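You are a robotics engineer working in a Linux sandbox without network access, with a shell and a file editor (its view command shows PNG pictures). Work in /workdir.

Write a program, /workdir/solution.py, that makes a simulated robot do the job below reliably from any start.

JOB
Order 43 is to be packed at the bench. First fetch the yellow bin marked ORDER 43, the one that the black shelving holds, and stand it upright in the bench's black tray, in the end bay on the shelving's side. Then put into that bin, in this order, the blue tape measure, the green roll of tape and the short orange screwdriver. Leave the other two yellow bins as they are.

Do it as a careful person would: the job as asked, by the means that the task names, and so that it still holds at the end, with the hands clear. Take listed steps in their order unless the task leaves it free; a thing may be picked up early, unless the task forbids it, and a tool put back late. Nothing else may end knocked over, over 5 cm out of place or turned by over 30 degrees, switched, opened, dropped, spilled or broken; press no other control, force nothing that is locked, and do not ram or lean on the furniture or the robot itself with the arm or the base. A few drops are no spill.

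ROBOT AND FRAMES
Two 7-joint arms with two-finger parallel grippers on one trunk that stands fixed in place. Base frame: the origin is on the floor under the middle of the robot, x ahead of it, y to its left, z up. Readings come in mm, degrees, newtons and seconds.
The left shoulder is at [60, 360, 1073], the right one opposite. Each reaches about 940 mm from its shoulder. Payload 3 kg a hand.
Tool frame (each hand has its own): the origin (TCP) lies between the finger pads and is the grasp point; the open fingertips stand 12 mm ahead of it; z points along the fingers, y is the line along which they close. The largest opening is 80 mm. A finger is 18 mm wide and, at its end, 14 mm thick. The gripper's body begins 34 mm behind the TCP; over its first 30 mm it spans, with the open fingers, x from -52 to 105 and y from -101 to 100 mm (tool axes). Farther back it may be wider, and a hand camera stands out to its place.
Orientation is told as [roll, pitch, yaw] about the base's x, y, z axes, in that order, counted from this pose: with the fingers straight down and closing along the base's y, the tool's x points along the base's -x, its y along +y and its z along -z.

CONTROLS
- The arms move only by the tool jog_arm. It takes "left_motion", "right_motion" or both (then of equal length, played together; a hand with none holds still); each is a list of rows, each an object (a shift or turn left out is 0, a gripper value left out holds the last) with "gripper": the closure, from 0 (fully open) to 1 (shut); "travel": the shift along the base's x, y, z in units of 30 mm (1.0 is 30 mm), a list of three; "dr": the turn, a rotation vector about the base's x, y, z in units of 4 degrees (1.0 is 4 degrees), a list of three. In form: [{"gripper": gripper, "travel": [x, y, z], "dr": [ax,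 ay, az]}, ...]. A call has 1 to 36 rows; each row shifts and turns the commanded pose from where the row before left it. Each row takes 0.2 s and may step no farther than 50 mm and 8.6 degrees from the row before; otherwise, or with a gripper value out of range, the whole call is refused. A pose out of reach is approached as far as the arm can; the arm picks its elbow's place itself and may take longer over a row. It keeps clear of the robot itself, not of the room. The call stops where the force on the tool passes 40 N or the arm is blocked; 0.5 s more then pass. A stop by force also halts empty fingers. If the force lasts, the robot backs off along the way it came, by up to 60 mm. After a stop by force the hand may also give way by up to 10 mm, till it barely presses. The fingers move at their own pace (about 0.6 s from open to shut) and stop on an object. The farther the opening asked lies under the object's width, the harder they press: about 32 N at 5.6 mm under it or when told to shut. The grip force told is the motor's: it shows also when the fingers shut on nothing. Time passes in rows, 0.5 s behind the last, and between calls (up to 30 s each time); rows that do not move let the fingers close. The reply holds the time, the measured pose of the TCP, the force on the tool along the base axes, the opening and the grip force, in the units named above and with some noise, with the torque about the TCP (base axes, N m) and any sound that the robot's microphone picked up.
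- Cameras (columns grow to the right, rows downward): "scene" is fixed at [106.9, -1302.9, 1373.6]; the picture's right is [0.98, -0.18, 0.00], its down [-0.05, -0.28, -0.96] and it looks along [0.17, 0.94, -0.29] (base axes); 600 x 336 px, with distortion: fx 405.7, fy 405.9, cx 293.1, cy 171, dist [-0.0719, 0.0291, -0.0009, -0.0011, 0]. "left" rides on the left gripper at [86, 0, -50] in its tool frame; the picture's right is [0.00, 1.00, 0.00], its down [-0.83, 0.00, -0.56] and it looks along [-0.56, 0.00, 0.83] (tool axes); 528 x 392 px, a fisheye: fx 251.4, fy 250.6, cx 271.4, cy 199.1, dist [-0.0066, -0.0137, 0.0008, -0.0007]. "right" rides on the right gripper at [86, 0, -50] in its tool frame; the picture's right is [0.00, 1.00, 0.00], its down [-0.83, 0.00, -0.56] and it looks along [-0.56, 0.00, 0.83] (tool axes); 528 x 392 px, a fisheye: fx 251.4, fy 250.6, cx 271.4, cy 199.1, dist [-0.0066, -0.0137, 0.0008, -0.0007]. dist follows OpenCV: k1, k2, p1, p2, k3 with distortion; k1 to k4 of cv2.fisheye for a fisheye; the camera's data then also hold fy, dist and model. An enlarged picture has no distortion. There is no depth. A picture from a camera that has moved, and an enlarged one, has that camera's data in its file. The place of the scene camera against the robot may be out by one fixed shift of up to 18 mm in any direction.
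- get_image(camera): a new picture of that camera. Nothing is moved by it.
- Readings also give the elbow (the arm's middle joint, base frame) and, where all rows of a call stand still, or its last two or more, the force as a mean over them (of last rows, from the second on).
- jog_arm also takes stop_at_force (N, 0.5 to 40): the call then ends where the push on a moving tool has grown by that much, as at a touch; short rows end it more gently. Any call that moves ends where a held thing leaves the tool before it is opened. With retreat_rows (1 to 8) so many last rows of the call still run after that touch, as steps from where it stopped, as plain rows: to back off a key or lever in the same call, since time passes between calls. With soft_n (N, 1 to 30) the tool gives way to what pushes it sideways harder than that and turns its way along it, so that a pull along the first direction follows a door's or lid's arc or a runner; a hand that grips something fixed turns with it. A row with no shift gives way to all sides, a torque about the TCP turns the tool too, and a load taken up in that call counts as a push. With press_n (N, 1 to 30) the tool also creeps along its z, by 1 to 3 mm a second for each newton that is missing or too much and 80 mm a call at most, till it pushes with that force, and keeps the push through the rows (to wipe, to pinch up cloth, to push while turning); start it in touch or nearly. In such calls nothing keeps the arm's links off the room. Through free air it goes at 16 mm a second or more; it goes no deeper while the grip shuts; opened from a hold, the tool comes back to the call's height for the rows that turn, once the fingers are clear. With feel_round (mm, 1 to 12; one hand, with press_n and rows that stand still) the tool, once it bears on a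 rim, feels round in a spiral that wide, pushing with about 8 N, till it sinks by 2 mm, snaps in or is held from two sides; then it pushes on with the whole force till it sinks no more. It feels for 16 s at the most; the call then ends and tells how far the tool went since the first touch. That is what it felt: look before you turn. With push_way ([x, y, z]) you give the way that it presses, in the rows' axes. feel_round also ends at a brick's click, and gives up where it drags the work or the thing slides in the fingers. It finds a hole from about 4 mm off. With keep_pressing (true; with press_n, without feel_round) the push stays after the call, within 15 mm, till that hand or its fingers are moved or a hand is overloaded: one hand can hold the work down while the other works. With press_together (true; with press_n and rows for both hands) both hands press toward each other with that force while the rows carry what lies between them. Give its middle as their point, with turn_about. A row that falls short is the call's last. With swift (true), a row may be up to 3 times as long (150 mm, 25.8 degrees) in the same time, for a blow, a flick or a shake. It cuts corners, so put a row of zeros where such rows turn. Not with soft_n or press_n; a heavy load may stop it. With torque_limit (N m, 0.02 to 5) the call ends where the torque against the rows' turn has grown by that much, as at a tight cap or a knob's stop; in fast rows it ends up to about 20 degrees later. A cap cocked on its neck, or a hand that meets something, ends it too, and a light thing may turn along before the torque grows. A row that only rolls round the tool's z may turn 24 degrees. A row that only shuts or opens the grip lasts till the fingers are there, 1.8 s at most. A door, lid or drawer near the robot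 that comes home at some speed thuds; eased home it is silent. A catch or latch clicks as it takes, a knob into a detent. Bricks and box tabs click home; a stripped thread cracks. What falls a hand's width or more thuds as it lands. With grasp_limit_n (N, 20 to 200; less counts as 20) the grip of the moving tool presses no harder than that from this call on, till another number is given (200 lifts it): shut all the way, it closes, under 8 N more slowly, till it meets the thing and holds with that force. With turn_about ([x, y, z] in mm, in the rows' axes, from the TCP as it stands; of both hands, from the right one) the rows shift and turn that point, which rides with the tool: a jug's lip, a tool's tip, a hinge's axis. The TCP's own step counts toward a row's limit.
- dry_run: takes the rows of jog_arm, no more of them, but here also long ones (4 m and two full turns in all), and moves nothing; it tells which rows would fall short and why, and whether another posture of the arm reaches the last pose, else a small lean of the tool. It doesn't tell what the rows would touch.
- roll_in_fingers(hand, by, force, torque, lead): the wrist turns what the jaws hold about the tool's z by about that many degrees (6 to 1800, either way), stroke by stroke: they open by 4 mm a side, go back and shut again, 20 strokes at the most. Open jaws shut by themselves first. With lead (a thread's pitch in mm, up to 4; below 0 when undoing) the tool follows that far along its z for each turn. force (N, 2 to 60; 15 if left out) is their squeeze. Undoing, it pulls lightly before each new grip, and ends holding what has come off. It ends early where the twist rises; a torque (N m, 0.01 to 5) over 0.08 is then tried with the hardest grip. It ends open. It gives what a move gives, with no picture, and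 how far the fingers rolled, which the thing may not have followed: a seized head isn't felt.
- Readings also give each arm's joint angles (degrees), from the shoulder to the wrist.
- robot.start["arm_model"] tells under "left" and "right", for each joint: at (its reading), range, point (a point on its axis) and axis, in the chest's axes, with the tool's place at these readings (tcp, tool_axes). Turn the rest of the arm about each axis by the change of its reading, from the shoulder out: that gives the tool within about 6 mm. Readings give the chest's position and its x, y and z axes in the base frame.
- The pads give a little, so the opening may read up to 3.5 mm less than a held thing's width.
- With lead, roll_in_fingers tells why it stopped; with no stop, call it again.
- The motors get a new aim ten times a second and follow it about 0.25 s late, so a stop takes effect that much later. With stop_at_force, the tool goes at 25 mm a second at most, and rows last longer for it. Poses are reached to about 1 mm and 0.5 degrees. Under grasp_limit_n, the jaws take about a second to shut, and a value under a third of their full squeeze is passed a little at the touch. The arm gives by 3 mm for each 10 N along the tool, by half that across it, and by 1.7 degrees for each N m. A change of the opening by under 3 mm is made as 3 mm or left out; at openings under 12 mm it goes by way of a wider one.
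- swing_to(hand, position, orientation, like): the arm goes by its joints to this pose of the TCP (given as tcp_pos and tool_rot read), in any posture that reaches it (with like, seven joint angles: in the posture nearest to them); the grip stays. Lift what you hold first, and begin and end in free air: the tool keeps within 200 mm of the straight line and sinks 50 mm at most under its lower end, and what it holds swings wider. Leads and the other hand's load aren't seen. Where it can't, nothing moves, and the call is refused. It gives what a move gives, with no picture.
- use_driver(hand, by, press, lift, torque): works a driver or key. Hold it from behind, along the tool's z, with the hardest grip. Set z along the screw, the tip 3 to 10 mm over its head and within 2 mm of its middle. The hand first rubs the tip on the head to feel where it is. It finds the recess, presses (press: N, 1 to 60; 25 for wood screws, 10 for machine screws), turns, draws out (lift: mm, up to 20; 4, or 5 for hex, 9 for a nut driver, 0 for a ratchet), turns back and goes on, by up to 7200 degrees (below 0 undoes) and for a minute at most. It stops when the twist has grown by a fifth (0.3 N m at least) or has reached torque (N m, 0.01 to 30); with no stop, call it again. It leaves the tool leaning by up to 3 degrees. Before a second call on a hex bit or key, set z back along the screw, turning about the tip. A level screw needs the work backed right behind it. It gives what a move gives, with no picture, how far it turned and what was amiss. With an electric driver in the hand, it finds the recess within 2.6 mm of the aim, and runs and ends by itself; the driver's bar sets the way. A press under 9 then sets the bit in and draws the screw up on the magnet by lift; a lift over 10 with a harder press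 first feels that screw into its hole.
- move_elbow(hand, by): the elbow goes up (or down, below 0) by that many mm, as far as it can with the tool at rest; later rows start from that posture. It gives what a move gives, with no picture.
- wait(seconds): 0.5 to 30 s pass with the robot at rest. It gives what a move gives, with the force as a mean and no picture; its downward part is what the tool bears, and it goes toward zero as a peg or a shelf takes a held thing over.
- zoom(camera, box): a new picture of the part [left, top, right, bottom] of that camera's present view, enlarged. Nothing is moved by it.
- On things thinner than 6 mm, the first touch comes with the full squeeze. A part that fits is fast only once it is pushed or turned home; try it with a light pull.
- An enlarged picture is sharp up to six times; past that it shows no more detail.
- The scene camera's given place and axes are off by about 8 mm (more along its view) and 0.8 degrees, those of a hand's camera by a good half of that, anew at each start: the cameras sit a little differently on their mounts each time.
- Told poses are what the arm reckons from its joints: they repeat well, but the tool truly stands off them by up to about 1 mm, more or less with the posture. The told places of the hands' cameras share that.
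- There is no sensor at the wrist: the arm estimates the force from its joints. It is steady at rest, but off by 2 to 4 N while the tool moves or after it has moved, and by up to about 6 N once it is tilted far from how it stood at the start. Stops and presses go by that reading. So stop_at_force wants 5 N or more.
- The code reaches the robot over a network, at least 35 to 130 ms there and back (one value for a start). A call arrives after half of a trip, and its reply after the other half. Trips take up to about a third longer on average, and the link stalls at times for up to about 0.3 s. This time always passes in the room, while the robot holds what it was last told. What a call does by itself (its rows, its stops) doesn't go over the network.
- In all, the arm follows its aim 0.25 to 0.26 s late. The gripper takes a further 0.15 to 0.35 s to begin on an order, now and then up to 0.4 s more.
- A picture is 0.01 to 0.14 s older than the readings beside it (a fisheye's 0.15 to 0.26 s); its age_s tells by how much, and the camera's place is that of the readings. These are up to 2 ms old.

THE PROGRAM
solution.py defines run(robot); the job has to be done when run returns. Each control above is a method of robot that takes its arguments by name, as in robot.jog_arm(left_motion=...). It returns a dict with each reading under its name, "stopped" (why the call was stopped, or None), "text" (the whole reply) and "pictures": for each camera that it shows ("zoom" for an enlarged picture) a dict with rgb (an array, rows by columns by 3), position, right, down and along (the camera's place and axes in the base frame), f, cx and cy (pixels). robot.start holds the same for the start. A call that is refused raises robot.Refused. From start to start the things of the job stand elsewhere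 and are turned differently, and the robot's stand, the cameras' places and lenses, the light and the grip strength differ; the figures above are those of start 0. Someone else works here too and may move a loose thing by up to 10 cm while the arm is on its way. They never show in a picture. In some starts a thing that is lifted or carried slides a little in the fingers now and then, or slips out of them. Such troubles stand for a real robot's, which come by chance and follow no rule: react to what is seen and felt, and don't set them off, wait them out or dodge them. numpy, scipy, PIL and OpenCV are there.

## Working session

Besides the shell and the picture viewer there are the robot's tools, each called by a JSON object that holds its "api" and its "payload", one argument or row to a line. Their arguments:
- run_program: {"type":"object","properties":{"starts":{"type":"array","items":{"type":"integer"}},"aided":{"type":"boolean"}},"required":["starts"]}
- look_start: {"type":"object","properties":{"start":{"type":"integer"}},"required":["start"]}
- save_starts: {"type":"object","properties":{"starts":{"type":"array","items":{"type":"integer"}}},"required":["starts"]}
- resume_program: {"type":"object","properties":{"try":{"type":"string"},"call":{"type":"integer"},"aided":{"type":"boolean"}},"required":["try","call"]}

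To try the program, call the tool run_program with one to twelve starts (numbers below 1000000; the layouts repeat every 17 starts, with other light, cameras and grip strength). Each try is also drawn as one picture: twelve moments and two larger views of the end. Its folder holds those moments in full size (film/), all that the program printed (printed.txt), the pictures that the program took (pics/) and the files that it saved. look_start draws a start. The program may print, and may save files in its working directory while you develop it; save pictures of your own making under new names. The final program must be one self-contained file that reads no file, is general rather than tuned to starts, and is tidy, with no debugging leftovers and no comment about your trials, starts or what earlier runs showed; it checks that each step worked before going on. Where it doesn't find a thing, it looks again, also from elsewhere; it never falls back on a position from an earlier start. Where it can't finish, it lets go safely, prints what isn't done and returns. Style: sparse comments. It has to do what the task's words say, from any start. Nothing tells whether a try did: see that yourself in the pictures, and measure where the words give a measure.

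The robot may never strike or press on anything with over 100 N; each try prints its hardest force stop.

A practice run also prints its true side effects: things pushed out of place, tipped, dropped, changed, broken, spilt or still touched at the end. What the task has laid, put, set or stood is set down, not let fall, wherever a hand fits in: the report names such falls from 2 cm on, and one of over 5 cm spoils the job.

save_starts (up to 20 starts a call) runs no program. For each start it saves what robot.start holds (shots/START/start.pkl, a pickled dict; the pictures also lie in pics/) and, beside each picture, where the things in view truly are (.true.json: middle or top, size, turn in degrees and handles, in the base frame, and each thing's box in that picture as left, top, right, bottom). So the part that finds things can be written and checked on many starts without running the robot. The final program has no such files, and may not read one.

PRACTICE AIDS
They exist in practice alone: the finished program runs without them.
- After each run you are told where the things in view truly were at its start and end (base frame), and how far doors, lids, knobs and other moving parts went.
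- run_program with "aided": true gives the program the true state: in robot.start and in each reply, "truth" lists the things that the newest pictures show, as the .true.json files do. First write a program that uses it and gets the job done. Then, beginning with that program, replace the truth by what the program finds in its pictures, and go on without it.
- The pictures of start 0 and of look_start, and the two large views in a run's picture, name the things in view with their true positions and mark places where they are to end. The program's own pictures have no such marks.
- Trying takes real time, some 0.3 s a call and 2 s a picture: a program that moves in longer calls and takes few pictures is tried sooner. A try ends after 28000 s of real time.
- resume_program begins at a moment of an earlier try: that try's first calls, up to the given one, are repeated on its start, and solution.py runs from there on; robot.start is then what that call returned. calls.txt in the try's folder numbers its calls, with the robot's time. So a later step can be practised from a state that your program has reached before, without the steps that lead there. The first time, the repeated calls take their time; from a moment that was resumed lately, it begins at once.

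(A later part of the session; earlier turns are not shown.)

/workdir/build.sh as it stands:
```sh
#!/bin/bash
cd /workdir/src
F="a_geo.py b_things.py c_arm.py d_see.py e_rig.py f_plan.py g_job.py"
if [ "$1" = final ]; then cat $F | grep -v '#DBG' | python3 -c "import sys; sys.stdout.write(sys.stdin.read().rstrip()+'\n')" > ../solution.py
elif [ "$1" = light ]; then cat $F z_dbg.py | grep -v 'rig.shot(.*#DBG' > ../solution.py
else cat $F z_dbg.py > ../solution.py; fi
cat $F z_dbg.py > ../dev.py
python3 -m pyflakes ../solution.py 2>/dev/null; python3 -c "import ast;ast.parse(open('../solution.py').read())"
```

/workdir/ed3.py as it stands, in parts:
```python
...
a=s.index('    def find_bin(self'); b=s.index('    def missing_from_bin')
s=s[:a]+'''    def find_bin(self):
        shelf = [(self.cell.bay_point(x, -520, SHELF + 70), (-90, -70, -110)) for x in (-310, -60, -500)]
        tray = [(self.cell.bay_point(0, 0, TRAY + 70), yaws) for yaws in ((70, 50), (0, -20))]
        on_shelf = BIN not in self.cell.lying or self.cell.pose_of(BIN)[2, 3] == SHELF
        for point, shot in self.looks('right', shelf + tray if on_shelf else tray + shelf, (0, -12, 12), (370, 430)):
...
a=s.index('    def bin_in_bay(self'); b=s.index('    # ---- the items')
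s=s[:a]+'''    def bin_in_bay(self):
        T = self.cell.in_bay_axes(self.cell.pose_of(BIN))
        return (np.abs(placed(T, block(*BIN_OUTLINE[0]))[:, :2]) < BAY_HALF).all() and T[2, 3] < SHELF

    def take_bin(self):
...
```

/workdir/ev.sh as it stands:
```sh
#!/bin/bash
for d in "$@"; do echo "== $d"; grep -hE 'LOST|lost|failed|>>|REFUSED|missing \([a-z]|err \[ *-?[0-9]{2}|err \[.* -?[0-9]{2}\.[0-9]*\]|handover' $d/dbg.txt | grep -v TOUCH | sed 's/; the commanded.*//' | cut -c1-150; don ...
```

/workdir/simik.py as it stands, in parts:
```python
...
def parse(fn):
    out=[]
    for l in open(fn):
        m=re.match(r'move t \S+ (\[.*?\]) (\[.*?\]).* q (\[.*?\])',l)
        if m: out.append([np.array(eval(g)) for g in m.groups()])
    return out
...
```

{"api": "run_program", "payload": {
  "starts": [248,249,250,251,252,253,254,255,256,257,258,259],
  "aided": true
}}

```text
start 248: the program ran to its end; ended at 272 s after 152 calls; force stops 0; side effects: none; picture: runs/033_start248/film.png
truly, at the start (base frame, mm): parts bin middle [120.0, -833.0, 1061.0], turned -179.0 degrees; right tray bay top [433.0, -306.0, 814.0], turned -90.0 degrees; tape measure middle [698.0, -236.0, 859.0], turned -84.0 degrees; yellow bin top [120.0, -819.0, 1002.0], turned -179.0 degrees; insulating tape middle [665.0, 45.0, 835.0], turned 119.0 degrees; stubby screwdriver middle [887.0, -19.0, 842.0], turned 58.0 degrees
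truly, at the end (base frame, mm): parts bin middle [404.0, -297.0, 877.0], turned 91.0 degrees; right tray bay top [433.0, -306.0, 814.0], turned -90.0 degrees; tape measure middle [330.0, -321.0, 851.0], turned 91.0 degrees; yellow bin top [418.0, -297.0, 818.0], turned 91.0 degrees; insulating tape middle [413.0, -323.0, 827.0], turned 57.0 degrees; stubby screwdriver middle [412.0, -309.0, 850.0], turned 94.0 degrees; tare key middle [272.0, 550.0, 869.0], slid to -0.0 (shut 0.0, open 2.0)
truly, parts that move: tare key slides from 0 (shut) to 2 (open) mm: -0 at the start, -0 to -0 on the way, -0 at the end; clamp lever turns from 0 (shut) to 75 (open) degrees: 0 at the start, 0 to 0 on the way, 0 at the end; tablet holder slides from 0 (shut) to 60 (open) mm: -0 at the start, -0 to -0 on the way, -0 at the end
Order 43 is packed.

start 249: the program ran to its end; ended at 308 s after 172 calls; force stops 0; side effects: none; picture: runs/033_start249/film.png
truly, at the start (base frame, mm): parts bin middle [120.0, -833.0, 1061.0], turned -179.0 degrees; right tray bay top [433.0, -306.0, 814.0], turned -90.0 degrees; tape measure middle [728.0, -198.0, 859.0], turned -177.0 degrees; yellow bin top [120.0, -819.0, 1002.0], turned -179.0 degrees; insulating tape middle [692.0, 29.0, 835.0], turned 5.0 degrees; stubby screwdriver middle [861.0, 45.0, 842.0], turned 141.0 degrees
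truly, at the end (base frame, mm): parts bin middle [432.0, -303.0, 877.0], turned 90.0 degrees; right tray bay top [433.0, -306.0, 814.0], turned -90.0 degrees; tape measure middle [357.0, -322.0, 851.0], turned -90.0 degrees; yellow bin top [445.0, -303.0, 818.0], turned 90.0 degrees; insulating tape middle [440.0, -329.0, 827.0], turned -47.0 degrees; stubby screwdriver middle [440.0, -311.0, 854.0], turned 91.0 degrees
truly, parts that move: tare key slides from 0 (shut) to 2 (open) mm: -0 at the start, -0 to -0 on the way, -0 at the end; clamp lever turns from 0 (shut) to 75 (open) degrees: 0 at the start, 0 to 0 on the way, 0 at the end; tablet holder slides from 0 (shut) to 60 (open) mm: -0 at the start, -0 to -0 on the way, -0 at the end; remote power key slides from 0 (shut) to 2 (open) mm: -0 at the start, -0 to -0 on the way, -0 at the end
Order 43 is packed.

start 250: the program ran to its end; ended at 453 s after 272 calls; force stops 0; side effects: stubby screwdriver was let fall 3 cm into its place; picture: runs/033_start250/film.png
truly, at the start (base frame, mm): parts bin middle [120.0, -833.0, 1061.0], turned -179.0 degrees; right tray bay top [433.0, -306.0, 814.0], turned -90.0 degrees; tape measure middle [856.0, -219.0, 859.0], turned 92.0 degrees; yellow bin top [120.0, -819.0, 1002.0], turned -179.0 degrees; insulating tape middle [867.0, 23.0, 835.0], turned -178.0 degrees; stubby screwdriver middle [697.0, -58.0, 842.0], turned 60.0 degrees
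truly, at the end (base frame, mm): parts bin middle [423.0, -304.0, 877.0], turned 89.0 degrees; right tray bay top [433.0, -306.0, 814.0], turned -90.0 degrees; tape measure middle [364.0, -303.0, 834.0], turned 83.0 degrees; yellow bin top [436.0, -304.0, 818.0], turned 89.0 degrees; insulating tape middle [391.0, -333.0, 849.0], turned 51.0 degrees; stubby screwdriver middle [436.0, -312.0, 835.0], turned 91.0 degrees; tare key middle [272.0, 550.0, 869.0], slid to -0.0 (shut 0.0, open 2.0)
truly, parts that move: tare key slides from 0 (shut) to 2 (open) mm: -0 at the start, -0 to -0 on the way, -0 at the end; clamp lever turns from 0 (shut) to 75 (open) degrees: 0 at the start, 0 to 0 on the way, 0 at the end; tablet holder slides from 0 (shut) to 60 (open) mm: -0 at the start, -0 to -0 on the way, -0 at the end
Order 43 is packed.

start 251: the program ran to its end; ended at 349 s after 200 calls; force stops 0; side effects: none; picture: runs/033_start251/film.png
truly, at the start (base frame, mm): parts bin middle [120.0, -783.0, 1061.0], turned -179.0 degrees; right tray bay top [433.0, -256.0, 814.0], turned -90.0 degrees; tape measure middle [709.0, -161.0, 859.0], turned 28.0 degrees; insulating tape middle [839.0, 179.0, 835.0], turned 116.0 degrees; stubby screwdriver middle [898.0, 23.0, 842.0], turned 156.0 degrees
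truly, at the end (base frame, mm): parts bin middle [433.0, -256.0, 877.0], turned 90.0 degrees; right tray bay top [433.0, -256.0, 814.0], turned -90.0 degrees; tape measure middle [357.0, -277.0, 851.0], turned 89.0 degrees; yellow bin top [446.0, -256.0, 818.0], turned 90.0 degrees; insulating tape middle [439.0, -280.0, 827.0], turned -9.0 degrees; stubby screwdriver middle [439.0, -267.0, 849.0], turned 93.0 degrees
truly, parts that move: clamp lever turns from 0 (shut) to 75 (open) degrees: 0 at the start, 0 to 0 on the way, 0 at the end; tablet holder slides from 0 (shut) to 60 (open) mm: -0 at the start, -0 to -0 on the way, -0 at the end
Order 43 is packed.

start 252: the program ran to its end; ended at 353 s after 223 calls; force stops 0; side effects: none; picture: runs/033_start252/film.png
truly, at the start (base frame, mm): parts bin middle [120.0, -833.0, 1061.0], turned -179.0 degrees; right tray bay top [433.0, -306.0, 814.0], turned -90.0 degrees; tape measure middle [755.0, -7.0, 859.0], turned 28.0 degrees; yellow bin top [120.0, -819.0, 1002.0], turned -179.0 degrees; insulating tape middle [868.0, -71.0, 835.0], turned -98.0 degrees; stubby screwdriver middle [747.0, -80.0, 842.0], turned -6.0 degrees
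truly, at the end (base frame, mm): parts bin middle [434.0, -305.0, 877.0], turned 90.0 degrees; right tray bay top [433.0, -306.0, 814.0], turned -90.0 degrees; tape measure middle [359.0, -324.0, 851.0], turned -90.0 degrees; yellow bin top [447.0, -305.0, 818.0], turned 90.0 degrees; insulating tape middle [443.0, -332.0, 827.0], turned -97.0 degrees; stubby screwdriver middle [447.0, -315.0, 851.0], turned 83.0 degrees; tare key middle [272.0, 550.0, 869.0], slid to -0.0 (shut 0.0, open 2.0)
truly, parts that move: tare key slides from 0 (shut) to 2 (open) mm: -0 at the start, -0 to -0 on the way, -0 at the end; clamp lever turns from 0 (shut) to 75 (open) degrees: 0 at the start, 0 to 0 on the way, 0 at the end; tablet holder slides from 0 (shut) to 60 (open) mm: -0 at the start, -0 to -0 on the way, -0 at the end
Order 43 is packed.

start 253: the program ran to its end; ended at 357 s after 214 calls; force stops 0; side effects: none; picture: runs/033_start253/film.png
truly, at the start (base frame, mm): parts bin middle [120.0, -833.0, 1061.0], turned -179.0 degrees; right tray bay top [433.0, -306.0, 814.0], turned -90.0 degrees; tape measure middle [631.0, -190.0, 861.0], turned -148.0 degrees; insulating tape middle [677.0, -27.0, 835.0], turned -33.0 degrees; stubby screwdriver middle [863.0, -83.0, 842.0], turned 120.0 degrees
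truly, at the end (base frame, mm): parts bin middle [433.0, -304.0, 877.0], turned 90.0 degrees; right tray bay top [433.0, -306.0, 814.0], turned -90.0 degrees; tape measure middle [357.0, -322.0, 851.0], turned -90.0 degrees; yellow bin top [447.0, -304.0, 818.0], turned 90.0 degrees; insulating tape middle [442.0, -328.0, 827.0], turned 23.0 degrees; stubby screwdriver middle [440.0, -313.0, 852.0], turned 91.0 degrees; tare key middle [273.0, 550.0, 869.0], slid to -0.0 (shut 0.0, open 2.0)
truly, parts that move: tare key slides from 0 (shut) to 2 (open) mm: -0 at the start, -0 to -0 on the way, -0 at the end; clamp lever turns from 0 (shut) to 75 (open) degrees: 0 at the start, 0 to 0 on the way, 0 at the end; tablet holder slides from 0 (shut) to 60 (open) mm: -0 at the start, -0 to -0 on the way, -0 at the end
Order 43 is packed.

start 254: the program ran to its end; ended at 351 s after 204 calls; force stops 0; side effects: none; picture: runs/033_start254/film.png
truly, at the start (base frame, mm): parts bin middle [170.0, -783.0, 1061.0], turned -179.0 degrees; right tray bay top [483.0, -256.0, 814.0], turned -90.0 degrees; tape measure middle [687.0, -150.0, 859.0], turned 103.0 degrees; yellow bin top [170.0, -769.0, 1002.0], turned -179.0 degrees; insulating tape middle [882.0, 179.0, 835.0], turned 3.0 degrees; stubby screwdriver middle [681.0, -3.0, 842.0], turned 98.0 degrees
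truly, at the end (base frame, mm): parts bin middle [482.0, -258.0, 877.0], turned 90.0 degrees; right tray bay top [483.0, -256.0, 814.0], turned -90.0 degrees; tape measure middle [408.0, -281.0, 851.0], turned -90.0 degrees; yellow bin top [495.0, -258.0, 818.0], turned 90.0 degrees; insulating tape middle [490.0, -285.0, 827.0], turned -122.0 degrees; stubby screwdriver middle [490.0, -270.0, 850.0], turned 93.0 degrees
truly, parts that move: clamp lever turns from 0 (shut) to 75 (open) degrees: 0 at the start, 0 to 0 on the way, 0 at the end; tablet holder slides from 0 (shut) to 60 (open) mm: -0 at the start, -0 to -0 on the way, -0 at the end
Order 43 is packed.

start 255: the program ran to its end; ended at 378 s after 227 calls; force stops 0; side effects: none; picture: runs/033_start255/film.png
truly, at the start (base frame, mm): parts bin middle [170.0, -783.0, 1061.0], turned -179.0 degrees; right tray bay top [483.0, -256.0, 814.0], turned -90.0 degrees; tape measure middle [889.0, -117.0, 859.0], turned 85.0 degrees; yellow bin top [170.0, -769.0, 1002.0], turned -179.0 degrees; insulating tape middle [837.0, 17.0, 835.0], turned -8.0 degrees; stubby screwdriver middle [721.0, 172.0, 842.0], turned -127.0 degrees
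truly, at the end (base frame, mm): parts bin middle [481.0, -257.0, 877.0], turned 90.0 degrees; right tray bay top [483.0, -256.0, 814.0], turned -90.0 degrees; tape measure middle [405.0, -274.0, 851.0], turned -90.0 degrees; yellow bin top [495.0, -257.0, 818.0], turned 90.0 degrees; insulating tape middle [490.0, -283.0, 827.0], turned -128.0 degrees; stubby screwdriver middle [490.0, -267.0, 852.0], turned 96.0 degrees
truly, parts that move: clamp lever turns from 0 (shut) to 75 (open) degrees: 0 at the start, 0 to 0 on the way, 0 at the end; tablet holder slides from 0 (shut) to 60 (open) mm: -0 at the start, -0 to -0 on the way, -0 at the end; remote power key slides from 0 (shut) to 2 (open) mm: -0 at the start, -0 to -0 on the way, -0 at the end; down key slides from 0 (shut) to 2 (open) mm: -0 at the start, -0 to -0 on the way, -0 at the end
Order 43 is packed.

start 256: the program ran to its end; ended at 299 s after 168 calls; force stops 0; side effects: none; picture: runs/033_start256/film.png
truly, at the start (base frame, mm): parts bin middle [170.0, -783.0, 1061.0], turned -179.0 degrees; right tray bay top [483.0, -256.0, 814.0], turned -90.0 degrees; tape measure middle [906.0, -148.0, 859.0], turned 177.0 degrees; yellow bin top [170.0, -769.0, 1002.0], turned -179.0 degrees; insulating tape middle [816.0, -205.0, 835.0], turned 103.0 degrees; stubby screwdriver middle [730.0, -87.0, 842.0], turned -109.0 degrees
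truly, at the end (base frame, mm): parts bin middle [481.0, -256.0, 877.0], turned 90.0 degrees; right tray bay top [483.0, -256.0, 814.0], turned -90.0 degrees; tape measure middle [406.0, -278.0, 851.0], turned 90.0 degrees; yellow bin top [495.0, -256.0, 818.0], turned 90.0 degrees; insulating tape middle [490.0, -283.0, 827.0], turned -138.0 degrees; stubby screwdriver middle [488.0, -263.0, 854.0], turned 91.0 degrees
truly, parts that move: clamp lever turns from 0 (shut) to 75 (open) degrees: 0 at the start, 0 to 0 on the way, 0 at the end; tablet holder slides from 0 (shut) to 60 (open) mm: -0 at the start, -0 to -0 on the way, -0 at the end
Order 43 is packed.

start 257: the program ran to its end; ended at 324 s after 190 calls; force stops 0; side effects: none; picture: runs/033_start257/film.png
truly, at the start (base frame, mm): parts bin middle [120.0, -833.0, 1061.0], turned -179.0 degrees; right tray bay top [433.0, -306.0, 814.0], turned -90.0 degrees; tape measure middle [771.0, -76.0, 859.0], turned -138.0 degrees; insulating tape middle [832.0, 111.0, 835.0], turned -86.0 degrees; stubby screwdriver middle [637.0, 53.0, 842.0], turned -7.0 degrees
truly, at the end (base frame, mm): parts bin middle [433.0, -303.0, 877.0], turned 90.0 degrees; right tray bay top [433.0, -306.0, 814.0], turned -90.0 degrees; tape measure middle [361.0, -323.0, 851.0], turned -89.0 degrees; yellow bin top [447.0, -303.0, 818.0], turned 90.0 degrees; insulating tape middle [442.0, -326.0, 827.0], turned 155.0 degrees; stubby screwdriver middle [442.0, -313.0, 849.0], turned 88.0 degrees
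truly, parts that move: tare key slides from 0 (shut) to 2 (open) mm: -0 at the start, -0 to -0 on the way, -0 at the end; clamp lever turns from 0 (shut) to 75 (open) degrees: 0 at the start, 0 to 0 on the way, 0 at the end; tablet holder slides from 0 (shut) to 60 (open) mm: -0 at the start, -0 to -0 on the way, -0 at the end
Order 43 is packed.

start 258: the program ran to its end; ended at 360 s after 207 calls; force stops 0; side effects: none; picture: runs/033_start258/film.png
truly, at the start (base frame, mm): parts bin middle [120.0, -833.0, 1061.0], turned -179.0 degrees; right tray bay top [433.0, -306.0, 814.0], turned -90.0 degrees; tape measure middle [812.0, 28.0, 859.0], turned 2.0 degrees; yellow bin top [120.0, -819.0, 1002.0], turned -179.0 degrees; insulating tape middle [803.0, -66.0, 835.0], turned 115.0 degrees; stubby screwdriver middle [864.0, 145.0, 842.0], turned -135.0 degrees
truly, at the end (base frame, mm): parts bin middle [432.0, -306.0, 877.0], turned 90.0 degrees; right tray bay top [433.0, -306.0, 814.0], turned -90.0 degrees; tape measure middle [355.0, -329.0, 851.0], turned -90.0 degrees; yellow bin top [445.0, -307.0, 818.0], turned 90.0 degrees; insulating tape middle [440.0, -331.0, 827.0], turned 166.0 degrees; stubby screwdriver middle [437.0, -318.0, 846.0], turned 94.0 degrees
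truly, parts that move: tare key slides from 0 (shut) to 2 (open) mm: -0 at the start, -0 to -0 on the way, -0 at the end; clamp lever turns from 0 (shut) to 75 (open) degrees: 0 at the start, 0 to 0 on the way, 0 at the end; tablet holder slides from 0 (shut) to 60 (open) mm: -0 at the start, -0 to -0 on the way, -0 at the end
Order 43 is packed.

start 259: the program ran to its end; ended at 293 s after 172 calls; force stops 0; side effects: none; picture: runs/033_start259/film.png
truly, at the start (base frame, mm): parts bin middle [120.0, -833.0, 1061.0], turned -179.0 degrees; right tray bay top [433.0, -306.0, 814.0], turned -90.0 degrees; tape measure middle [643.0, -29.0, 859.0], turned 28.0 degrees; yellow bin top [120.0, -819.0, 1002.0], turned -179.0 degrees; insulating tape middle [877.0, -63.0, 835.0], turned -63.0 degrees; stubby screwdriver middle [831.0, 67.0, 842.0], turned 41.0 degrees
truly, at the end (base frame, mm): parts bin middle [432.0, -306.0, 877.0], turned 90.0 degrees; right tray bay top [433.0, -306.0, 814.0], turned -90.0 degrees; tape measure middle [356.0, -327.0, 851.0], turned 91.0 degrees; yellow bin top [445.0, -306.0, 818.0], turned 90.0 degrees; insulating tape middle [440.0, -332.0, 827.0], turned -153.0 degrees; stubby screwdriver middle [440.0, -313.0, 854.0], turned 91.0 degrees
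truly, parts that move: tare key slides from 0 (shut) to 2 (open) mm: -0 at the start, -0 to -0 on the way, -0 at the end; clamp lever turns from 0 (shut) to 75 (open) degrees: 0 at the start, 0 to 0 on the way, 0 at the end; tablet holder slides from 0 (shut) to 60 (open) mm: -0 at the start, -0 to -0 on the way, -0 at the end
Order 43 is packed.
```

```bash
cd /workdir; ./ev.sh runs/033_* | cut -c1-140; grep -E 'seen bin|lowered|drop|down |let ' runs/033_start248/dbg.txt | cut -c1-170; echo; grep -E 'seen bin|lowered|drop|down |let |in bin' runs/033_start250/dbg.txt | cut -c1-170
```

```text
== runs/033_start248
[212s c118] handover [764.8 -15.4 845. ] [ 45.6 -30.    0. ]
== runs/033_start249
[236s c133] handover [802.3 -11.  845. ] [140.2  30.   -0. ]
== runs/033_start250
[102s c63] handover [ 779.6 -154.7  871. ] [-177.7   50.     0. ]
[143s c87] >> swing_to heard: thud | stopped (right hand): the held thing left the tool
[144s c87] LOST [ 689.3 -211.   951.3]
[168s c101] handover [699.6  85.3 871. ] [ 56.7 -10.    0. ]
[203s c122] >> swing_to stopped (right hand): the held thing left the tool
[206s c122] LOST [ 704.  -161.   951.3]
[238s c142] >> swing_to stopped (right hand): the held thing left the tool
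[240s c142] LOST [ 699.8 -208.   901.9]
[262s c157] >> jog_arm stopped in row 6 (right hand): the held thing left the tool
[264s c157] LOST [ 699.  -211.5  882.1]
[285s c172] >> jog_arm stopped in row 6 (right hand): the held thing left the tool
[287s c172] LOST [ 698.  -212.2  879.5]
== runs/033_start251
[175s c104] handover [783.6 136.7 845.1] [-124.7   10.     0. ]
[271s c157] handover [743.4  13.2 849. ] [126.3  40.    8. ]
== runs/033_start252
[170s c102] >> jog_arm stopped in row 4 (right hand): the held thing left the tool
[172s c102] LOST [ 672.  -263.1  970.9]
[258s c161] >> swing_to stopped (right hand): the held thing left the tool
[260s c161] LOST [ 708.4 -203.4  911.8]
[279s c176] >> jog_arm stopped in row 7 (right hand): the held thing left the tool
[281s c176] LOST [ 656.2 -152.5  884.7]
[300s c191] >> jog_arm stopped in row 7 (right hand): the held thing left the tool
[303s c191] LOST [ 639.9 -127.9  883.4]
== runs/033_start253
[143s c89] >> jog_arm stopped in row 7 (right hand): the held thing left the tool
[146s c89] LOST [676.9 -24.8 884.4]
[167s c105] >> jog_arm stopped in row 6 (right hand): the held thing left the tool
[169s c105] LOST [674.2 -24.1 875.2]
[238s c145] handover [795.7 -96.8 849. ] [119.5  30.   -8. ]
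[238s c146] >> jog_arm stopped in row 7 (right hand): the held thing left the tool
[240s c146] LOST [ 869.6 -102.1  886.3]
[267s c162] handover [786.8 -99.8 845. ] [118.5  30.    0. ]
[269s c164] >> swing_to stopped (right hand): the held thing left the tool
[270s c164] LOST [823.3 -67.5 903.1]
[295s c179] handover [796.2 -96.5 849. ] [120.7  30.   -8. ]
== runs/033_start254
[100s c61] handover [ 752.4 -107.2  871. ] [-77.3  20.    0. ]
[201s c120] handover [833.   53.2 845.3] [-149.2   20.     0. ]
[288s c169] handover [742.2  28.9 845. ] [-73.  30.   0.]
== runs/033_start255
[109s c67] handover [ 791.6 -105.   879. ] [-95.5  10.   16. ]
[250s c152] handover [767.6  75.5 845. ] [51.9 10.  -0. ]
[306s c187] handover [768.3  75.  845. ] [-130.   10.    0.]
== runs/033_start256
[107s c62] handover [792.3  54.7 871. ] [-92.4  40.   -0. ]
== runs/033_start257
[172s c104] handover [785.8  86.2 845.1] [-141.6   10.     0. ]
[257s c153] handover [678.2 -31.  845. ] [170.5 -20.    0. ]
== runs/033_start258
[164s c94] >> swing_to stopped (right hand): the held thing left the tool
[166s c94] LOST [ 763.6 -131.8  895.1]
[260s c150] handover [800.7  22.4 845. ] [-135.4   30.     0. ]
[302s c174] >> swing_to stopped (right hand): the held thing left the tool
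[304s c174] LOST [ 724.3 -164.5  906.1]
== runs/033_start259
[219s c131] handover [762.4  68.2 845. ] [-139.2   10.     0. ]
[36s c23] seen bin [ 119.9 -834.2  998. ] -89.7 rest 0 fit 0.96 err [-0.1 -1.2] -0.7 tilt 0
[45s c28] seen bin [ 120.3 -833.6  998. ] -89.5 rest 0 fit 0.97 err [ 0.3 -0.6] -0.5 tilt 0
[48s c31] seen bin [ 120.1 -833.6  998. ] -89.5 rest 0 fit 0.97 err [ 0.1 -0.6] -0.5 tilt 0
[71s c41] lowered right above goal [ 0.3 -0.1 10.5] expected 10
[84s c49] seen bin [ 404.  -297.7  814. ] -179.4 rest 0 fit 0.98 err [-0.  -0.7] -0.4 tilt 0
[119s c69] seen bin [ 404.8 -298.3  814. ] -179.1 rest 0 fit 0.98 err [ 0.8 -1.3] -0.1 tilt 0
[119s c69] drop [[75. 20. 42.]] [90.9 15.   0. ] 6.82
[131s c73] lowered right above goal [0.5 0.5 7.5] expected 6.82
[143s c80] seen bin [ 404.2 -297.8  814. ] -179.3 rest 0 fit 0.95 err [ 0.2 -0.8] -0.3 tilt 0
[172s c97] seen bin [ 403.9 -298.   814. ] -179.4 rest 0 fit 0.92 err [-0.1 -1. ] -0.4 tilt 0
[172s c97] drop [[-9. 26. 36.]] [90.6 20.   0. ] -8.94
[183s c101] lowered right above goal [-0.5 -0.1  3.2] expected -8.94
[193s c108] seen bin [ 404.4 -298.   814. ] -179.4 rest 0 fit 0.93 err [ 0.4 -1. ] -0.4 tilt 0
[222s c123] lowered right above goal [-0.5  0.4  4. ] expected 4
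[247s c139] seen bin [ 404.3 -298.1  814. ] -179.4 rest 0 fit 0.90 err [ 0.3 -1.1] -0.4 tilt 0
[247s c139] drop [[-9. 32. 38.]] [90.6 22.5  0. ] 6.55
[258s c143] lowered right above goal [ 0.2  0.2 12.3] expected 6.55
[268s c150] seen bin [ 404.6 -298.2  814. ] -179.4 rest 0 fit 0.91 err [ 0.6 -1.2] -0.4 tilt 0

[35s c23] seen bin [ 119.4 -831.2  998. ] -89.3 rest 0 fit 0.96 err [-0.6  1.8] -0.3 tilt 0
[43s c28] seen bin [ 119.2 -830.7  998. ] -89.5 rest 0 fit 0.97 err [-0.8  2.3] -0.5 tilt 0
[46s c31] seen bin [ 119.4 -831.   998. ] -89.6 rest 0 fit 0.97 err [-0.6  2. ] -0.6 tilt 0
[66s c41] lowered right above goal [-1.1  0.2 16.1] expected 10
[79s c49] seen bin [ 425.4 -303.8  814. ] 179.9 rest 0 fit 0.98 err [-2.6  2.2] -0.1 tilt 0
[116s c71] lowered right above goal [-0.1 -0.2  5.4] expected 4
[177s c106] lowered right above goal [0.2 0.2 4.2] expected 4
[320s c193] seen bin [ 426.  -305.4  814. ] -179.8 rest 0 fit 0.96 err [-2.   0.6] 0.2 tilt 0
[320s c193] drop [[62. 12. 48.]] [90.2 10.   0. ] -18.00
[330s c197] lowered right above goal [0.5 0.3 0.6] expected -18.00
[340s c204] seen bin [ 425.1 -305.9  814. ] 179.9 rest 0 fit 0.93 err [-2.9  1.1] -0.1 tilt 0
[340s c204] in bin tape measure 1 0.22
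[368s c220] seen bin [ 425.3 -305.7  814. ] 179.9 rest 0 fit 0.89 err [-2.7  1.3] -0.1 tilt 0
[368s c220] drop [[-9. 26. 38.]] [89.9 20.   0. ] -9.16
[378s c224] lowered right above goal [ 0.1  0.3 12.1] expected -9.16
[383s c228] seen bin [ 425.4 -305.5  814. ] 179.9 rest 0 fit 0.89 err [-2.6  1.5] -0.1 tilt 0
[383s c228] drop [[47. 24. 40.]] [89.9 17.5  0. ] -10.30
[393s c231] lowered right above goal [ 0.2  0.5 19.7] expected -10.30
[402s c238] seen bin [ 425.  -305.6  814. ] 179.9 rest 0 fit 0.91 err [-3.   1.4] -0.1 tilt 0
[402s c238] in bin roll of tape 1 0.26
[430s c260] seen bin [ 425.4 -305.6  814. ] 179.9 rest 0 fit 0.88 err [-2.6  1.4] -0.1 tilt 0
[430s c260] drop [[-9. 32. 38.]] [89.9 22.5  0. ] 6.55
[439s c263] lowered right above goal [ 1.3  0.1 28.7] expected 6.55
[449s c270] seen bin [ 420.1 -303.   814. ] 179.5 rest 0 fit 0.89 err [-2.9  1. ] 0.5 tilt 0
[449s c270] in bin screwdriver 2 0.34
```

```bash
cd /workdir; sed -n 1,30p runs/033_start248/dbg.txt | cut -c1-170; sed -n 33,52p runs/033_start248/calls.txt | cut -c1-100; ls runs/033_start248/film; for d in runs/02[1-9]* runs/033*; do grep -h 'seen bin' $d/dbg.txt | grep ' 814' | head -1 | awk -v d=$d '{print d, $0}'; done | cut -c1-110 | python3 -c "
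import sys,re
for l in sys.stdin:
    m=re.search(r'seen bin \[\s*([-\d.]+)\s+([-\d.]+)',l)
    if not m: continue
    x=float(m[1]); 
    if min(abs(x-433),abs(x-483))>6: print(l.strip())
"
```

```text
[13s c6] pair [419.7 -53.8 814. ] 0.19 0.96
[28s c18] mount right [ 0.6 -1.6  5.4 -0.   0.1  0.3] 0.98
[28s c18] bay [ 433.  -306.8    0. ] (([ 418.4 -134.7  814. ] 0.69) ([420.5  32.  814. ] 0.25))
[36s c23] seen bin [ 119.9 -834.2  998. ] -89.7 rest 0 fit 0.96 err [-0.1 -1.2] -0.7 tilt 0
[40s c24] bin grasp 0.00 10.00 [  0.3  -0.  -12. ]
[45s c28] seen bin [ 120.3 -833.6  998. ] -89.5 rest 0 fit 0.97 err [ 0.3 -0.6] -0.5 tilt 0
[45s c28] bin grasp 0.00 10.00 [  0.5  -0.  -12. ]
[48s c31] seen bin [ 120.1 -833.6  998. ] -89.5 rest 0 fit 0.97 err [ 0.1 -0.6] -0.5 tilt 0
[48s c31] bin grasp 0.00 10.00 [  0.5  -0.  -12. ]
[56s c34] bin grip 3.00 30.90
[68s c41] >> jog_arm stopped in row 11 (right hand): TOUCH; 
[71s c41] lowered right above goal [ 0.3 -0.1 10.5] expected 10
[84s c49] seen bin [ 404.  -297.7  814. ] -179.4 rest 0 fit 0.98 err [-0.  -0.7] -0.4 tilt 0
[90s c53] seen tape measure [ 697.4 -235.6  826. ] -83.4 rest 0 fit 0.77 err [-0.6  0.4] 0.6 tilt 1
[90s c53] seen roll of tape [668.6  46.5 826. ] 73.2 rest 0 fit 0.66 err [3.6 1.5] -0.0 tilt 0
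[90s c53] seen screwdriver [884.3 -21.7 826. ] 56.9 rest 0 fit 0.84 err [-2.7 -2.7] -1.1 tilt 0
[90s c53] pick tape measure right True cost 2.40 [ 697.4 -235.6  871. ] [-83.4  15.    0. ] [  6.   24.2  -0.3 102.7  18.6  54.8  78.1]
[95s c56] seen tape measure [ 697.9 -238.2  826. ] -83.6 rest 0 fit 0.74 err [-0.1 -2.2] 0.4 tilt 1
[95s c56] pick tape measure right True cost 0.14 [ 697.9 -238.2  871. ] [-83.6  15.    0. ] [  5.7  24.2  -0.3 102.7  18.6  54.8  78.1]
[98s c59] seen tape measure [ 697.9 -237.7  826. ] -83.4 rest 0 fit 0.64 err [-0.1 -1.7] 0.6 tilt 1
[98s c59] pick tape measure right True cost 0.45 [ 697.9 -237.7  871. ] [-83.4  15.    0. ] [  5.7  24.3  -0.3 102.6  18.6  54.9  77.9]
[106s c62] grip 32.00 31.00
[108s c63] gate [275.  100.  924.8] [ 57.2  43.8 -50.   94.9  20.5  59.3 -86.7]
[118s c67] above [ 58.9 -55.3 -35.5 162.9 -40.7  81.2 -39.7]
[119s c69] seen bin [ 404.8 -298.3  814. ] -179.1 rest 0 fit 0.98 err [ 0.8 -1.3] -0.1 tilt 0
[119s c69] drop [[75. 20. 42.]] [90.9 15.   0. ] 6.82
[129s c73] >> jog_arm stopped in row 10 (right hand): TOUCH; 
[131s c73] lowered right above goal [0.5 0.5 7.5] expected 6.82
[143s c80] seen bin [ 404.2 -297.8  814. ] -179.3 rest 0 fit 0.95 err [ 0.2 -0.8] -0.3 tilt 0
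[143s c80] in bin tape measure 1 0.13
33 52.9 s jog_arm
34 55.5 s jog_arm
35 57.5 s jog_arm
36 59.9 s swing_to
37 62.9 s swing_to
38 64.7 s swing_to
39 66.1 s jog_arm
40 67.9 s jog_arm
41 70.6 s jog_arm
42 72.5 s jog_arm
43 74.7 s jog_arm
44 76.3 s jog_arm
45 78.4 s swing_to
46 80.5 s swing_to
47 82.7 s swing_to
48 83.7 s wait
49 83.8 s get_image
50 86.7 s swing_to
51 88.5 s swing_to
52 89.6 s wait
00_0s.png
01_18s.png
02_36s.png
03_60s.png
04_78s.png
05_95s.png
06_112s.png
07_135s.png
08_159s.png
09_202s.png
10_239s.png
11_272s.png
runs/021_start1 [82s c53] seen bin [ 490.8 -255.1  814. ] -179.7 rest 0 fit 0.99 err [-1.2  0.9] 0.3 tilt 0
runs/021_start111 [86s c53] seen bin [ 445.  -300.6  814. ] -179.3 rest 0 fit 0.98 err [1.  1.4] 0.7 tilt 0
runs/021_start115 [82s c52] seen bin [ 441.  -253.2  814. ] 179.8 rest 0 fit 0.99 err [-1.   0.8] -0.2 tilt 0
runs/021_start127 [83s c53] seen bin [ 440.3 -305.1  814. ] -179.1 rest 0 fit 0.98 err [-1.7  1.9] 0.9 tilt 0
runs/022_start200 [87s c52] seen bin [ 440.4 -253.6  814. ] 179.9 rest 0 fit 0.99 err [0.4 1.4] -0.1 tilt 0
runs/022_start201 [88s c53] seen bin [ 441.5 -308.8  814. ] -179.6 rest 0 fit 0.98 err [-0.5 -0.8] 0.4 tilt 0
runs/022_start202 [92s c53] seen bin [ 442. -303.  814.] -179.3 rest 0 fit 0.99 err [0. 2.] 0.7 tilt 0
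runs/022_start203 [89s c53] seen bin [ 495.2 -257.   814. ] -180.0 rest 0 fit 0.99 err [ 1.2 -1. ] 0.0 tilt 0
runs/022_start204 [87s c52] seen bin [ 490.8 -253.7  814. ] 180.0 rest 0 fit 0.99 err [-1.2  1.3] -0.0 tilt 0
runs/022_start205 [85s c53] seen bin [ 492.1 -253.6  814. ] -179.8 rest 0 fit 0.98 err [1.1 2.4] 0.2 tilt 0
runs/022_start206 [89s c53] seen bin [ 439.8 -303.8  814. ] 179.3 rest 0 fit 0.98 err [-1.2  2.2] -0.7 tilt 0
runs/022_start207 [92s c53] seen bin [ 439.9 -307.4  814. ] -179.2 rest 0 fit 0.98 err [-2.1  0.6] 0.8 tilt 0
runs/022_start208 [87s c53] seen bin [ 405.8 -294.1  814. ] -179.2 rest 0 fit 0.98 err [-1.2 -0.1] -0.2 tilt 0
runs/022_start209 [89s c53] seen bin [ 445.6 -303.7  814. ] -180.0 rest 0 fit 0.99 err [1.6 0.3] 0.0 tilt 0
runs/022_start210 [90s c53] seen bin [ 441.2 -305.9  814. ] -180.0 rest 0 fit 0.99 err [-0.8  1.1] 0.0 tilt 0
runs/022_start211 [88s c53] seen bin [ 491.5 -253.5  814. ] -179.9 rest 0 fit 0.98 err [-0.5  1.5] 0.1 tilt 0
runs/023_start218 [87s c49] seen bin [ 383.7 -299.7  814. ] 180.0 rest 0 fit 0.99 err [-0.3  1.3] -0.0 tilt 0
runs/024_start233 [84s c49] seen bin [ 392.1 -300.5  814. ] -179.8 rest 0 fit 0.98 err [1.1 1.5] 0.2 tilt 0
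runs/025_start244 [92s c59] seen bin [ 660.6 -282.9  814. ] -179.7 rest 0 fit 0.89 err [20.6 14.1] -0.7 tilt 0
runs/033_start248 [84s c49] seen bin [ 404.  -297.7  814. ] -179.4 rest 0 fit 0.98 err [-0.  -0.7] -0.4 tilt 0
runs/033_start250 [79s c49] seen bin [ 425.4 -303.8  814. ] 179.9 rest 0 fit 0.98 err [-2.6  2.2] -0.1 tilt 0grep: runs/026_start244/dbg.txt: No such file or directory
grep: runs/027_start244/dbg.txt: No such file or directory
grep: runs/028_start244/dbg.txt: No such file or directory
grep: runs/029_start244/dbg.txt: No such file or directory
```

```bash
cd /workdir; cat > solution.py <<'E'
def run(robot):
    r = robot.get_image(camera='scene')
    print([(t['centre'], t['yaw']) for t in r['truth'] if t['name'] == 'parts bin'])
    print(robot.start['right_tcp_pos'], robot.start['right_grip_width'], robot.start['right_wrist_force'])
E
```

```text
(no output)
```

{"api": "resume_program", "payload": {
  "try": "033_start248",
  "call": 44,
  "aided": true
}}

```text
start 248: the program ran to its end; ended at 76 s after 1 calls; force stops 0; side effects: none; picture: runs/034_start248/film.png
truly, at the start (base frame, mm): parts bin middle [120.0, -833.0, 1061.0], turned -179.0 degrees; right tray bay top [433.0, -306.0, 814.0], turned -90.0 degrees; tape measure middle [698.0, -236.0, 859.0], turned -84.0 degrees; yellow bin top [120.0, -819.0, 1002.0], turned -179.0 degrees; insulating tape middle [665.0, 45.0, 835.0], turned 119.0 degrees; stubby screwdriver middle [887.0, -19.0, 842.0], turned 58.0 degrees
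truly, at the end (base frame, mm): parts bin middle [404.0, -297.0, 877.0], turned 91.0 degrees; right tray bay top [433.0, -306.0, 814.0], turned -90.0 degrees; tape measure middle [698.0, -236.0, 859.0], turned -84.0 degrees; yellow bin top [418.0, -297.0, 818.0], turned 91.0 degrees; insulating tape middle [665.0, 45.0, 835.0], turned 119.0 degrees; stubby screwdriver middle [887.0, -19.0, 842.0], turned 58.0 degrees; parts bin middle [419.0, -134.0, 877.0], turned -89.0 degrees; clamp lever middle [830.0, -408.0, 930.0], turned to 0.0 degrees (shut 0.0, open 75.0); rugged tablet middle [864.0, -348.0, 1021.0], turned -90.0 degrees; tablet holder middle [874.0, -348.0, 912.0], slid to -0.0 (shut 0.0, open 60.0); parts bin middle [420.0, 33.0, 877.0], turned -90.0 degrees; tare key middle [272.0, 550.0, 869.0], slid to -0.0 (shut 0.0, open 2.0)
truly, parts that move: tare key slides from 0 (shut) to 2 (open) mm: -0 at the start, -0 to -0 on the way, -0 at the end; clamp lever turns from 0 (shut) to 75 (open) degrees: 0 at the start, 0 to 0 on the way, 0 at the end; tablet holder slides from 0 (shut) to 60 (open) mm: -0 at the start, -0 to -0 on the way, -0 at the end
[([404.0, -297.0, 877.0], 91.0), ([419.0, -134.0, 877.0], -89.0), ([420.0, 33.0, 877.0], -90.0)]
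[557.7, -307.0, 1004.9] 80.0 [0.3, 3.0, 0.6]
```

{"api": "resume_program", "payload": {
  "try": "033_start248",
  "call": 47,
  "aided": true
}}

```text
start 248: the program ran to its end; ended at 83 s after 1 calls; force stops 0; side effects: none; picture: runs/035_start248/film.png
truly, at the start (base frame, mm): parts bin middle [120.0, -833.0, 1061.0], turned -179.0 degrees; right tray bay top [433.0, -306.0, 814.0], turned -90.0 degrees; tape measure middle [698.0, -236.0, 859.0], turned -84.0 degrees; yellow bin top [120.0, -819.0, 1002.0], turned -179.0 degrees; insulating tape middle [665.0, 45.0, 835.0], turned 119.0 degrees; stubby screwdriver middle [887.0, -19.0, 842.0], turned 58.0 degrees
truly, at the end (base frame, mm): parts bin middle [404.0, -297.0, 877.0], turned 91.0 degrees; tape measure middle [698.0, -236.0, 859.0], turned -84.0 degrees; insulating tape middle [665.0, 45.0, 835.0], turned 119.0 degrees; stubby screwdriver middle [887.0, -19.0, 842.0], turned 58.0 degrees; parts bin middle [419.0, -134.0, 877.0], turned -89.0 degrees; tare key middle [272.0, 550.0, 869.0], slid to -0.0 (shut 0.0, open 2.0)
truly, parts that move: clamp lever turns from 0 (shut) to 75 (open) degrees: 0 at the start, 0 to 0 on the way, 0 at the end; tablet holder slides from 0 (shut) to 60 (open) mm: -0 at the start, -0 to -0 on the way, -0 at the end; tare key slides from 0 (shut) to 2 (open) mm: -0 at the start, -0 to -0 on the way, -0 at the end
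[([404.0, -297.0, 877.0], 91.0), ([419.0, -134.0, 877.0], -89.0)]
[389.3, -421.3, 1139.7] 80.0 [-1.0, 2.5, 0.1]
```

{"api": "resume_program", "payload": {
  "try": "033_start248",
  "call": 41,
  "aided": true
}}

```text
start 248: the program ran to its end; ended at 71 s after 1 calls; force stops 0; side effects: yellow bin is still touched; picture: runs/036_start248/film.png
truly, at the start (base frame, mm): parts bin middle [120.0, -833.0, 1061.0], turned -179.0 degrees; right tray bay top [433.0, -306.0, 814.0], turned -90.0 degrees; tape measure middle [698.0, -236.0, 859.0], turned -84.0 degrees; yellow bin top [120.0, -819.0, 1002.0], turned -179.0 degrees; insulating tape middle [665.0, 45.0, 835.0], turned 119.0 degrees; stubby screwdriver middle [887.0, -19.0, 842.0], turned 58.0 degrees
truly, at the end (base frame, mm): parts bin middle [433.0, -307.0, 878.0], turned 90.0 degrees; right tray bay top [433.0, -306.0, 814.0], turned -90.0 degrees; tape measure middle [698.0, -236.0, 859.0], turned -84.0 degrees; yellow bin top [447.0, -306.0, 818.0], turned 90.0 degrees; insulating tape middle [665.0, 45.0, 835.0], turned 119.0 degrees; stubby screwdriver middle [887.0, -19.0, 842.0], turned 58.0 degrees; parts bin middle [419.0, -134.0, 877.0], turned -89.0 degrees; clamp lever middle [830.0, -408.0, 930.0], turned to 0.0 degrees (shut 0.0, open 75.0); tablet holder middle [874.0, -348.0, 912.0], slid to -0.0 (shut 0.0, open 60.0); rugged tablet middle [864.0, -348.0, 1021.0], turned -90.0 degrees; parts bin middle [420.0, 33.0, 877.0], turned -90.0 degrees; tare key middle [272.0, 550.0, 869.0], slid to -0.0 (shut 0.0, open 2.0)
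truly, parts that move: tare key slides from 0 (shut) to 2 (open) mm: -0 at the start, -0 to -0 on the way, -0 at the end; clamp lever turns from 0 (shut) to 75 (open) degrees: 0 at the start, 0 to 0 on the way, 0 at the end; tablet holder slides from 0 (shut) to 60 (open) mm: -0 at the start, -0 to -0 on the way, -0 at the end
[([433.0, -307.0, 878.0], 90.0), ([419.0, -134.0, 877.0], -89.0), ([420.0, 33.0, 877.0], -90.0)]
[554.1, -307.0, 915.5] 3.0 [-1.4, 2.9, 0.6]
```

{"api": "resume_program", "payload": {
  "try": "033_start248",
  "call": 42,
  "aided": true
}}

```text
start 248: the program ran to its end; ended at 73 s after 1 calls; force stops 0; side effects: none; picture: runs/037_start248/film.png
truly, at the start (base frame, mm): parts bin middle [120.0, -833.0, 1061.0], turned -179.0 degrees; right tray bay top [433.0, -306.0, 814.0], turned -90.0 degrees; tape measure middle [698.0, -236.0, 859.0], turned -84.0 degrees; yellow bin top [120.0, -819.0, 1002.0], turned -179.0 degrees; insulating tape middle [665.0, 45.0, 835.0], turned 119.0 degrees; stubby screwdriver middle [887.0, -19.0, 842.0], turned 58.0 degrees
truly, at the end (base frame, mm): parts bin middle [433.0, -307.0, 877.0], turned 90.0 degrees; tape measure middle [698.0, -236.0, 859.0], turned -84.0 degrees; insulating tape middle [665.0, 45.0, 835.0], turned 119.0 degrees; stubby screwdriver middle [887.0, -19.0, 842.0], turned 58.0 degrees; parts bin middle [419.0, -134.0, 877.0], turned -89.0 degrees; clamp lever middle [830.0, -408.0, 930.0], turned to 0.0 degrees (shut 0.0, open 75.0); tablet holder middle [874.0, -348.0, 912.0], slid to -0.0 (shut 0.0, open 60.0); rugged tablet middle [864.0, -348.0, 1021.0], turned -90.0 degrees; parts bin middle [420.0, 33.0, 877.0], turned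 -90.0 degrees; tare key middle [272.0, 550.0, 869.0], slid to -0.0 (shut 0.0, open 2.0)
truly, parts that move: clamp lever turns from 0 (shut) to 75 (open) degrees: 0 at the start, 0 to 0 on the way, 0 at the end; tablet holder slides from 0 (shut) to 60 (open) mm: -0 at the start, -0 to -0 on the way, -0 at the end; tare key slides from 0 (shut) to 2 (open) mm: -0 at the start, -0 to -0 on the way, -0 at the end
[([433.0, -307.0, 877.0], 90.0), ([419.0, -134.0, 877.0], -89.0), ([420.0, 33.0, 877.0], -90.0)]
[554.4, -306.8, 915.2] 48.5 [-0.9, 2.8, 0.1]
```

{"api": "resume_program", "payload": {
  "try": "033_start248",
  "call": 43,
  "aided": true
}}

```text
start 248: the program ran to its end; ended at 75 s after 1 calls; force stops 0; side effects: none; picture: runs/038_start248/film.png
truly, at the start (base frame, mm): parts bin middle [120.0, -833.0, 1061.0], turned -179.0 degrees; right tray bay top [433.0, -306.0, 814.0], turned -90.0 degrees; tape measure middle [698.0, -236.0, 859.0], turned -84.0 degrees; yellow bin top [120.0, -819.0, 1002.0], turned -179.0 degrees; insulating tape middle [665.0, 45.0, 835.0], turned 119.0 degrees; stubby screwdriver middle [887.0, -19.0, 842.0], turned 58.0 degrees
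truly, at the end (base frame, mm): parts bin middle [433.0, -307.0, 877.0], turned 90.0 degrees; right tray bay top [433.0, -306.0, 814.0], turned -90.0 degrees; tape measure middle [698.0, -236.0, 859.0], turned -84.0 degrees; yellow bin top [447.0, -307.0, 818.0], turned 90.0 degrees; insulating tape middle [665.0, 45.0, 835.0], turned 119.0 degrees; stubby screwdriver middle [887.0, -19.0, 842.0], turned 58.0 degrees; parts bin middle [419.0, -134.0, 877.0], turned -89.0 degrees; clamp lever middle [830.0, -408.0, 930.0], turned to 0.0 degrees (shut 0.0, open 75.0); rugged tablet middle [864.0, -348.0, 1021.0], turned -90.0 degrees; tablet holder middle [874.0, -348.0, 912.0], slid to -0.0 (shut 0.0, open 60.0); parts bin middle [420.0, 33.0, 877.0], turned -90.0 degrees; tare key middle [272.0, 550.0, 869.0], slid to -0.0 (shut 0.0, open 2.0)
truly, parts that move: clamp lever turns from 0 (shut) to 75 (open) degrees: 0 at the start, 0 to 0 on the way, 0 at the end; tablet holder slides from 0 (shut) to 60 (open) mm: -0 at the start, -0 to -0 on the way, -0 at the end; tare key slides from 0 (shut) to 2 (open) mm: -0 at the start, -0 to -0 on the way, -0 at the end
[([433.0, -307.0, 877.0], 90.0), ([419.0, -134.0, 877.0], -89.0), ([420.0, 33.0, 877.0], -90.0)]
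[557.6, -307.2, 1004.9] 48.5 [0.3, 3.1, 0.4]
```

```bash
cd /workdir; cp -r src src_v4; python3 - <<'E'
import sys; sys.path.insert(0,'.')
from ed1 import sub
import os
os.chdir('/workdir')
import inspect; print(inspect.getsource(sub))
E
```

```text
def sub(f,a,b,n=1):
    s=open('src/'+f).read(); assert s.count(a)==n,(f,a,s.count(a)); open('src/'+f,'w').write(s.replace(a,b))
```

```bash
cd /workdir; grep -n "outlook(" src/*.py; ./build.sh final; awk 'length>120{print FILENAME": "FNR": "length}' solution.py; wc -l solution.py; python3 -m pyflakes solution.py; python3 -m pycodestyle --max-line-length=120 solution.py 2>&1 | head; python3 - <<'E'
import ast,re,collections
s=open('/workdir/solution.py').read()
t=ast.parse(s)
names=[n.name for n in ast.walk(t) if isinstance(n,(ast.FunctionDef,ast.ClassDef))]+[x.id for n in t.body if isinstance(n,ast.Assign) for tg in n.targets for x in ast.walk(tg) if isinstance(x,ast.Name)]
for n in names:
    if len(re.findall(r'\b'+n+r'\b',s))<2: print('unused',n)
for f in ast.walk(t):
    if isinstance(f,ast.FunctionDef):
        st={x.id for x in ast.walk(f) if isinstance(x,ast.Name) and isinstance(x.ctx,ast.Store)}|{a.arg for a in f.args.args}
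        ld={x.id for x in ast.walk(f) if isinstance(x,ast.Name) and isinstance(x.ctx,ast.Load)}
        u=st-ld-{'_','self'}
        if u: print(f.name,u)
E
grep -n '#' solution.py | cut -c1-150
```

```text
src/f_plan.py:116:    def outlook(self, hand, point, yaws, pitches, distances, opening=80):
src/g_job.py:39:        self.go(hand, self.cell.outlook(hand, np.asarray(point, float), yaws, pitches, distances))
1277 solution.py
python3.13: No module named pycodestyle
unused run
19:# ---------------------------------------------------------------- geometry
110:# ---------------------------------------------------------------- the things
117:    pieces: list        # convex parts as a camera sees them
118:    balls: np.ndarray   # its bulk
119:    rests: list         # per way of lying: its pose over a spot, and its holds
120:    fair_fit: float = .75       # a worse fit to its picture hints that it lies propped up
121:    slots: tuple = ()   # to be tried in turn: a place along the bin, and how early it may touch there
122:    seat: tuple = (0, 0, 0)     # where in the tool a hold comes to lie
123:    pitches: tuple = ()         # of the tool when it takes the thing for the bin: least, best, most
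176:# A hold: its x and height over the spot, the tool's yaw, the width gripped, a cost, and whether it suits the bin.
201:# The bin's x points to its low front; its origin lies under its middle.
210:BIN_GRIPS = tool_pose([(-121, 0, 101), (0, 65, 101)], [90, 0], 0, -2)   # under the lip, at the back and at a side
212:# The fixed furniture, from the floor under the middle of the end bay.
223:# ---------------------------------------------------------------- the arms
225:# link, then a ball about the right shoulder with all joints at zero; the left arm is its mirror image
241:SWING_BEND = 44.    # a straighter elbow leaves a swing's end too near to the edge of reach
341:# ---------------------------------------------------------------- seeing
343:# hue from, hue to, the same where the picture is overexposed, least saturation in shade and in light, least chroma
572:# ---------------------------------------------------------------- the robot
634:# ---------------------------------------------------------------- the workplace and the ways through it
636:HOVER = 90.     # how far before a grasp the hand stops to look
637:LOOSE = 12.     # how far the fingers open to let go inside the bin
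644:    hover: np.ndarray   # the posture from which the fingers go in
645:    grasp: np.ndarray   # the tool's pose
646:    held: np.ndarray    # the thing's pose in the shut fingers
648:    direct: bool        # whether the thing can go into the bin in this grip
659:        self.lying = {}     # thing: (spot, index of its rest)
716:        # The hand is raised and drawn in on its way, and does its turning over the whole of it or a part.
879:# ---------------------------------------------------------------- the job
897:    # ---- moving
956:    # ---- finding
1054:    # ---- the bin
1107:            if self.lower('right', shifted(goal, -10 * UP), 10) > 12:     # it hangs askew and has to settle
1127:    # ---- the items
1162:                if excess > 3:      # it has not turned square to the fingers
python3.13: No module named pyflakes
```

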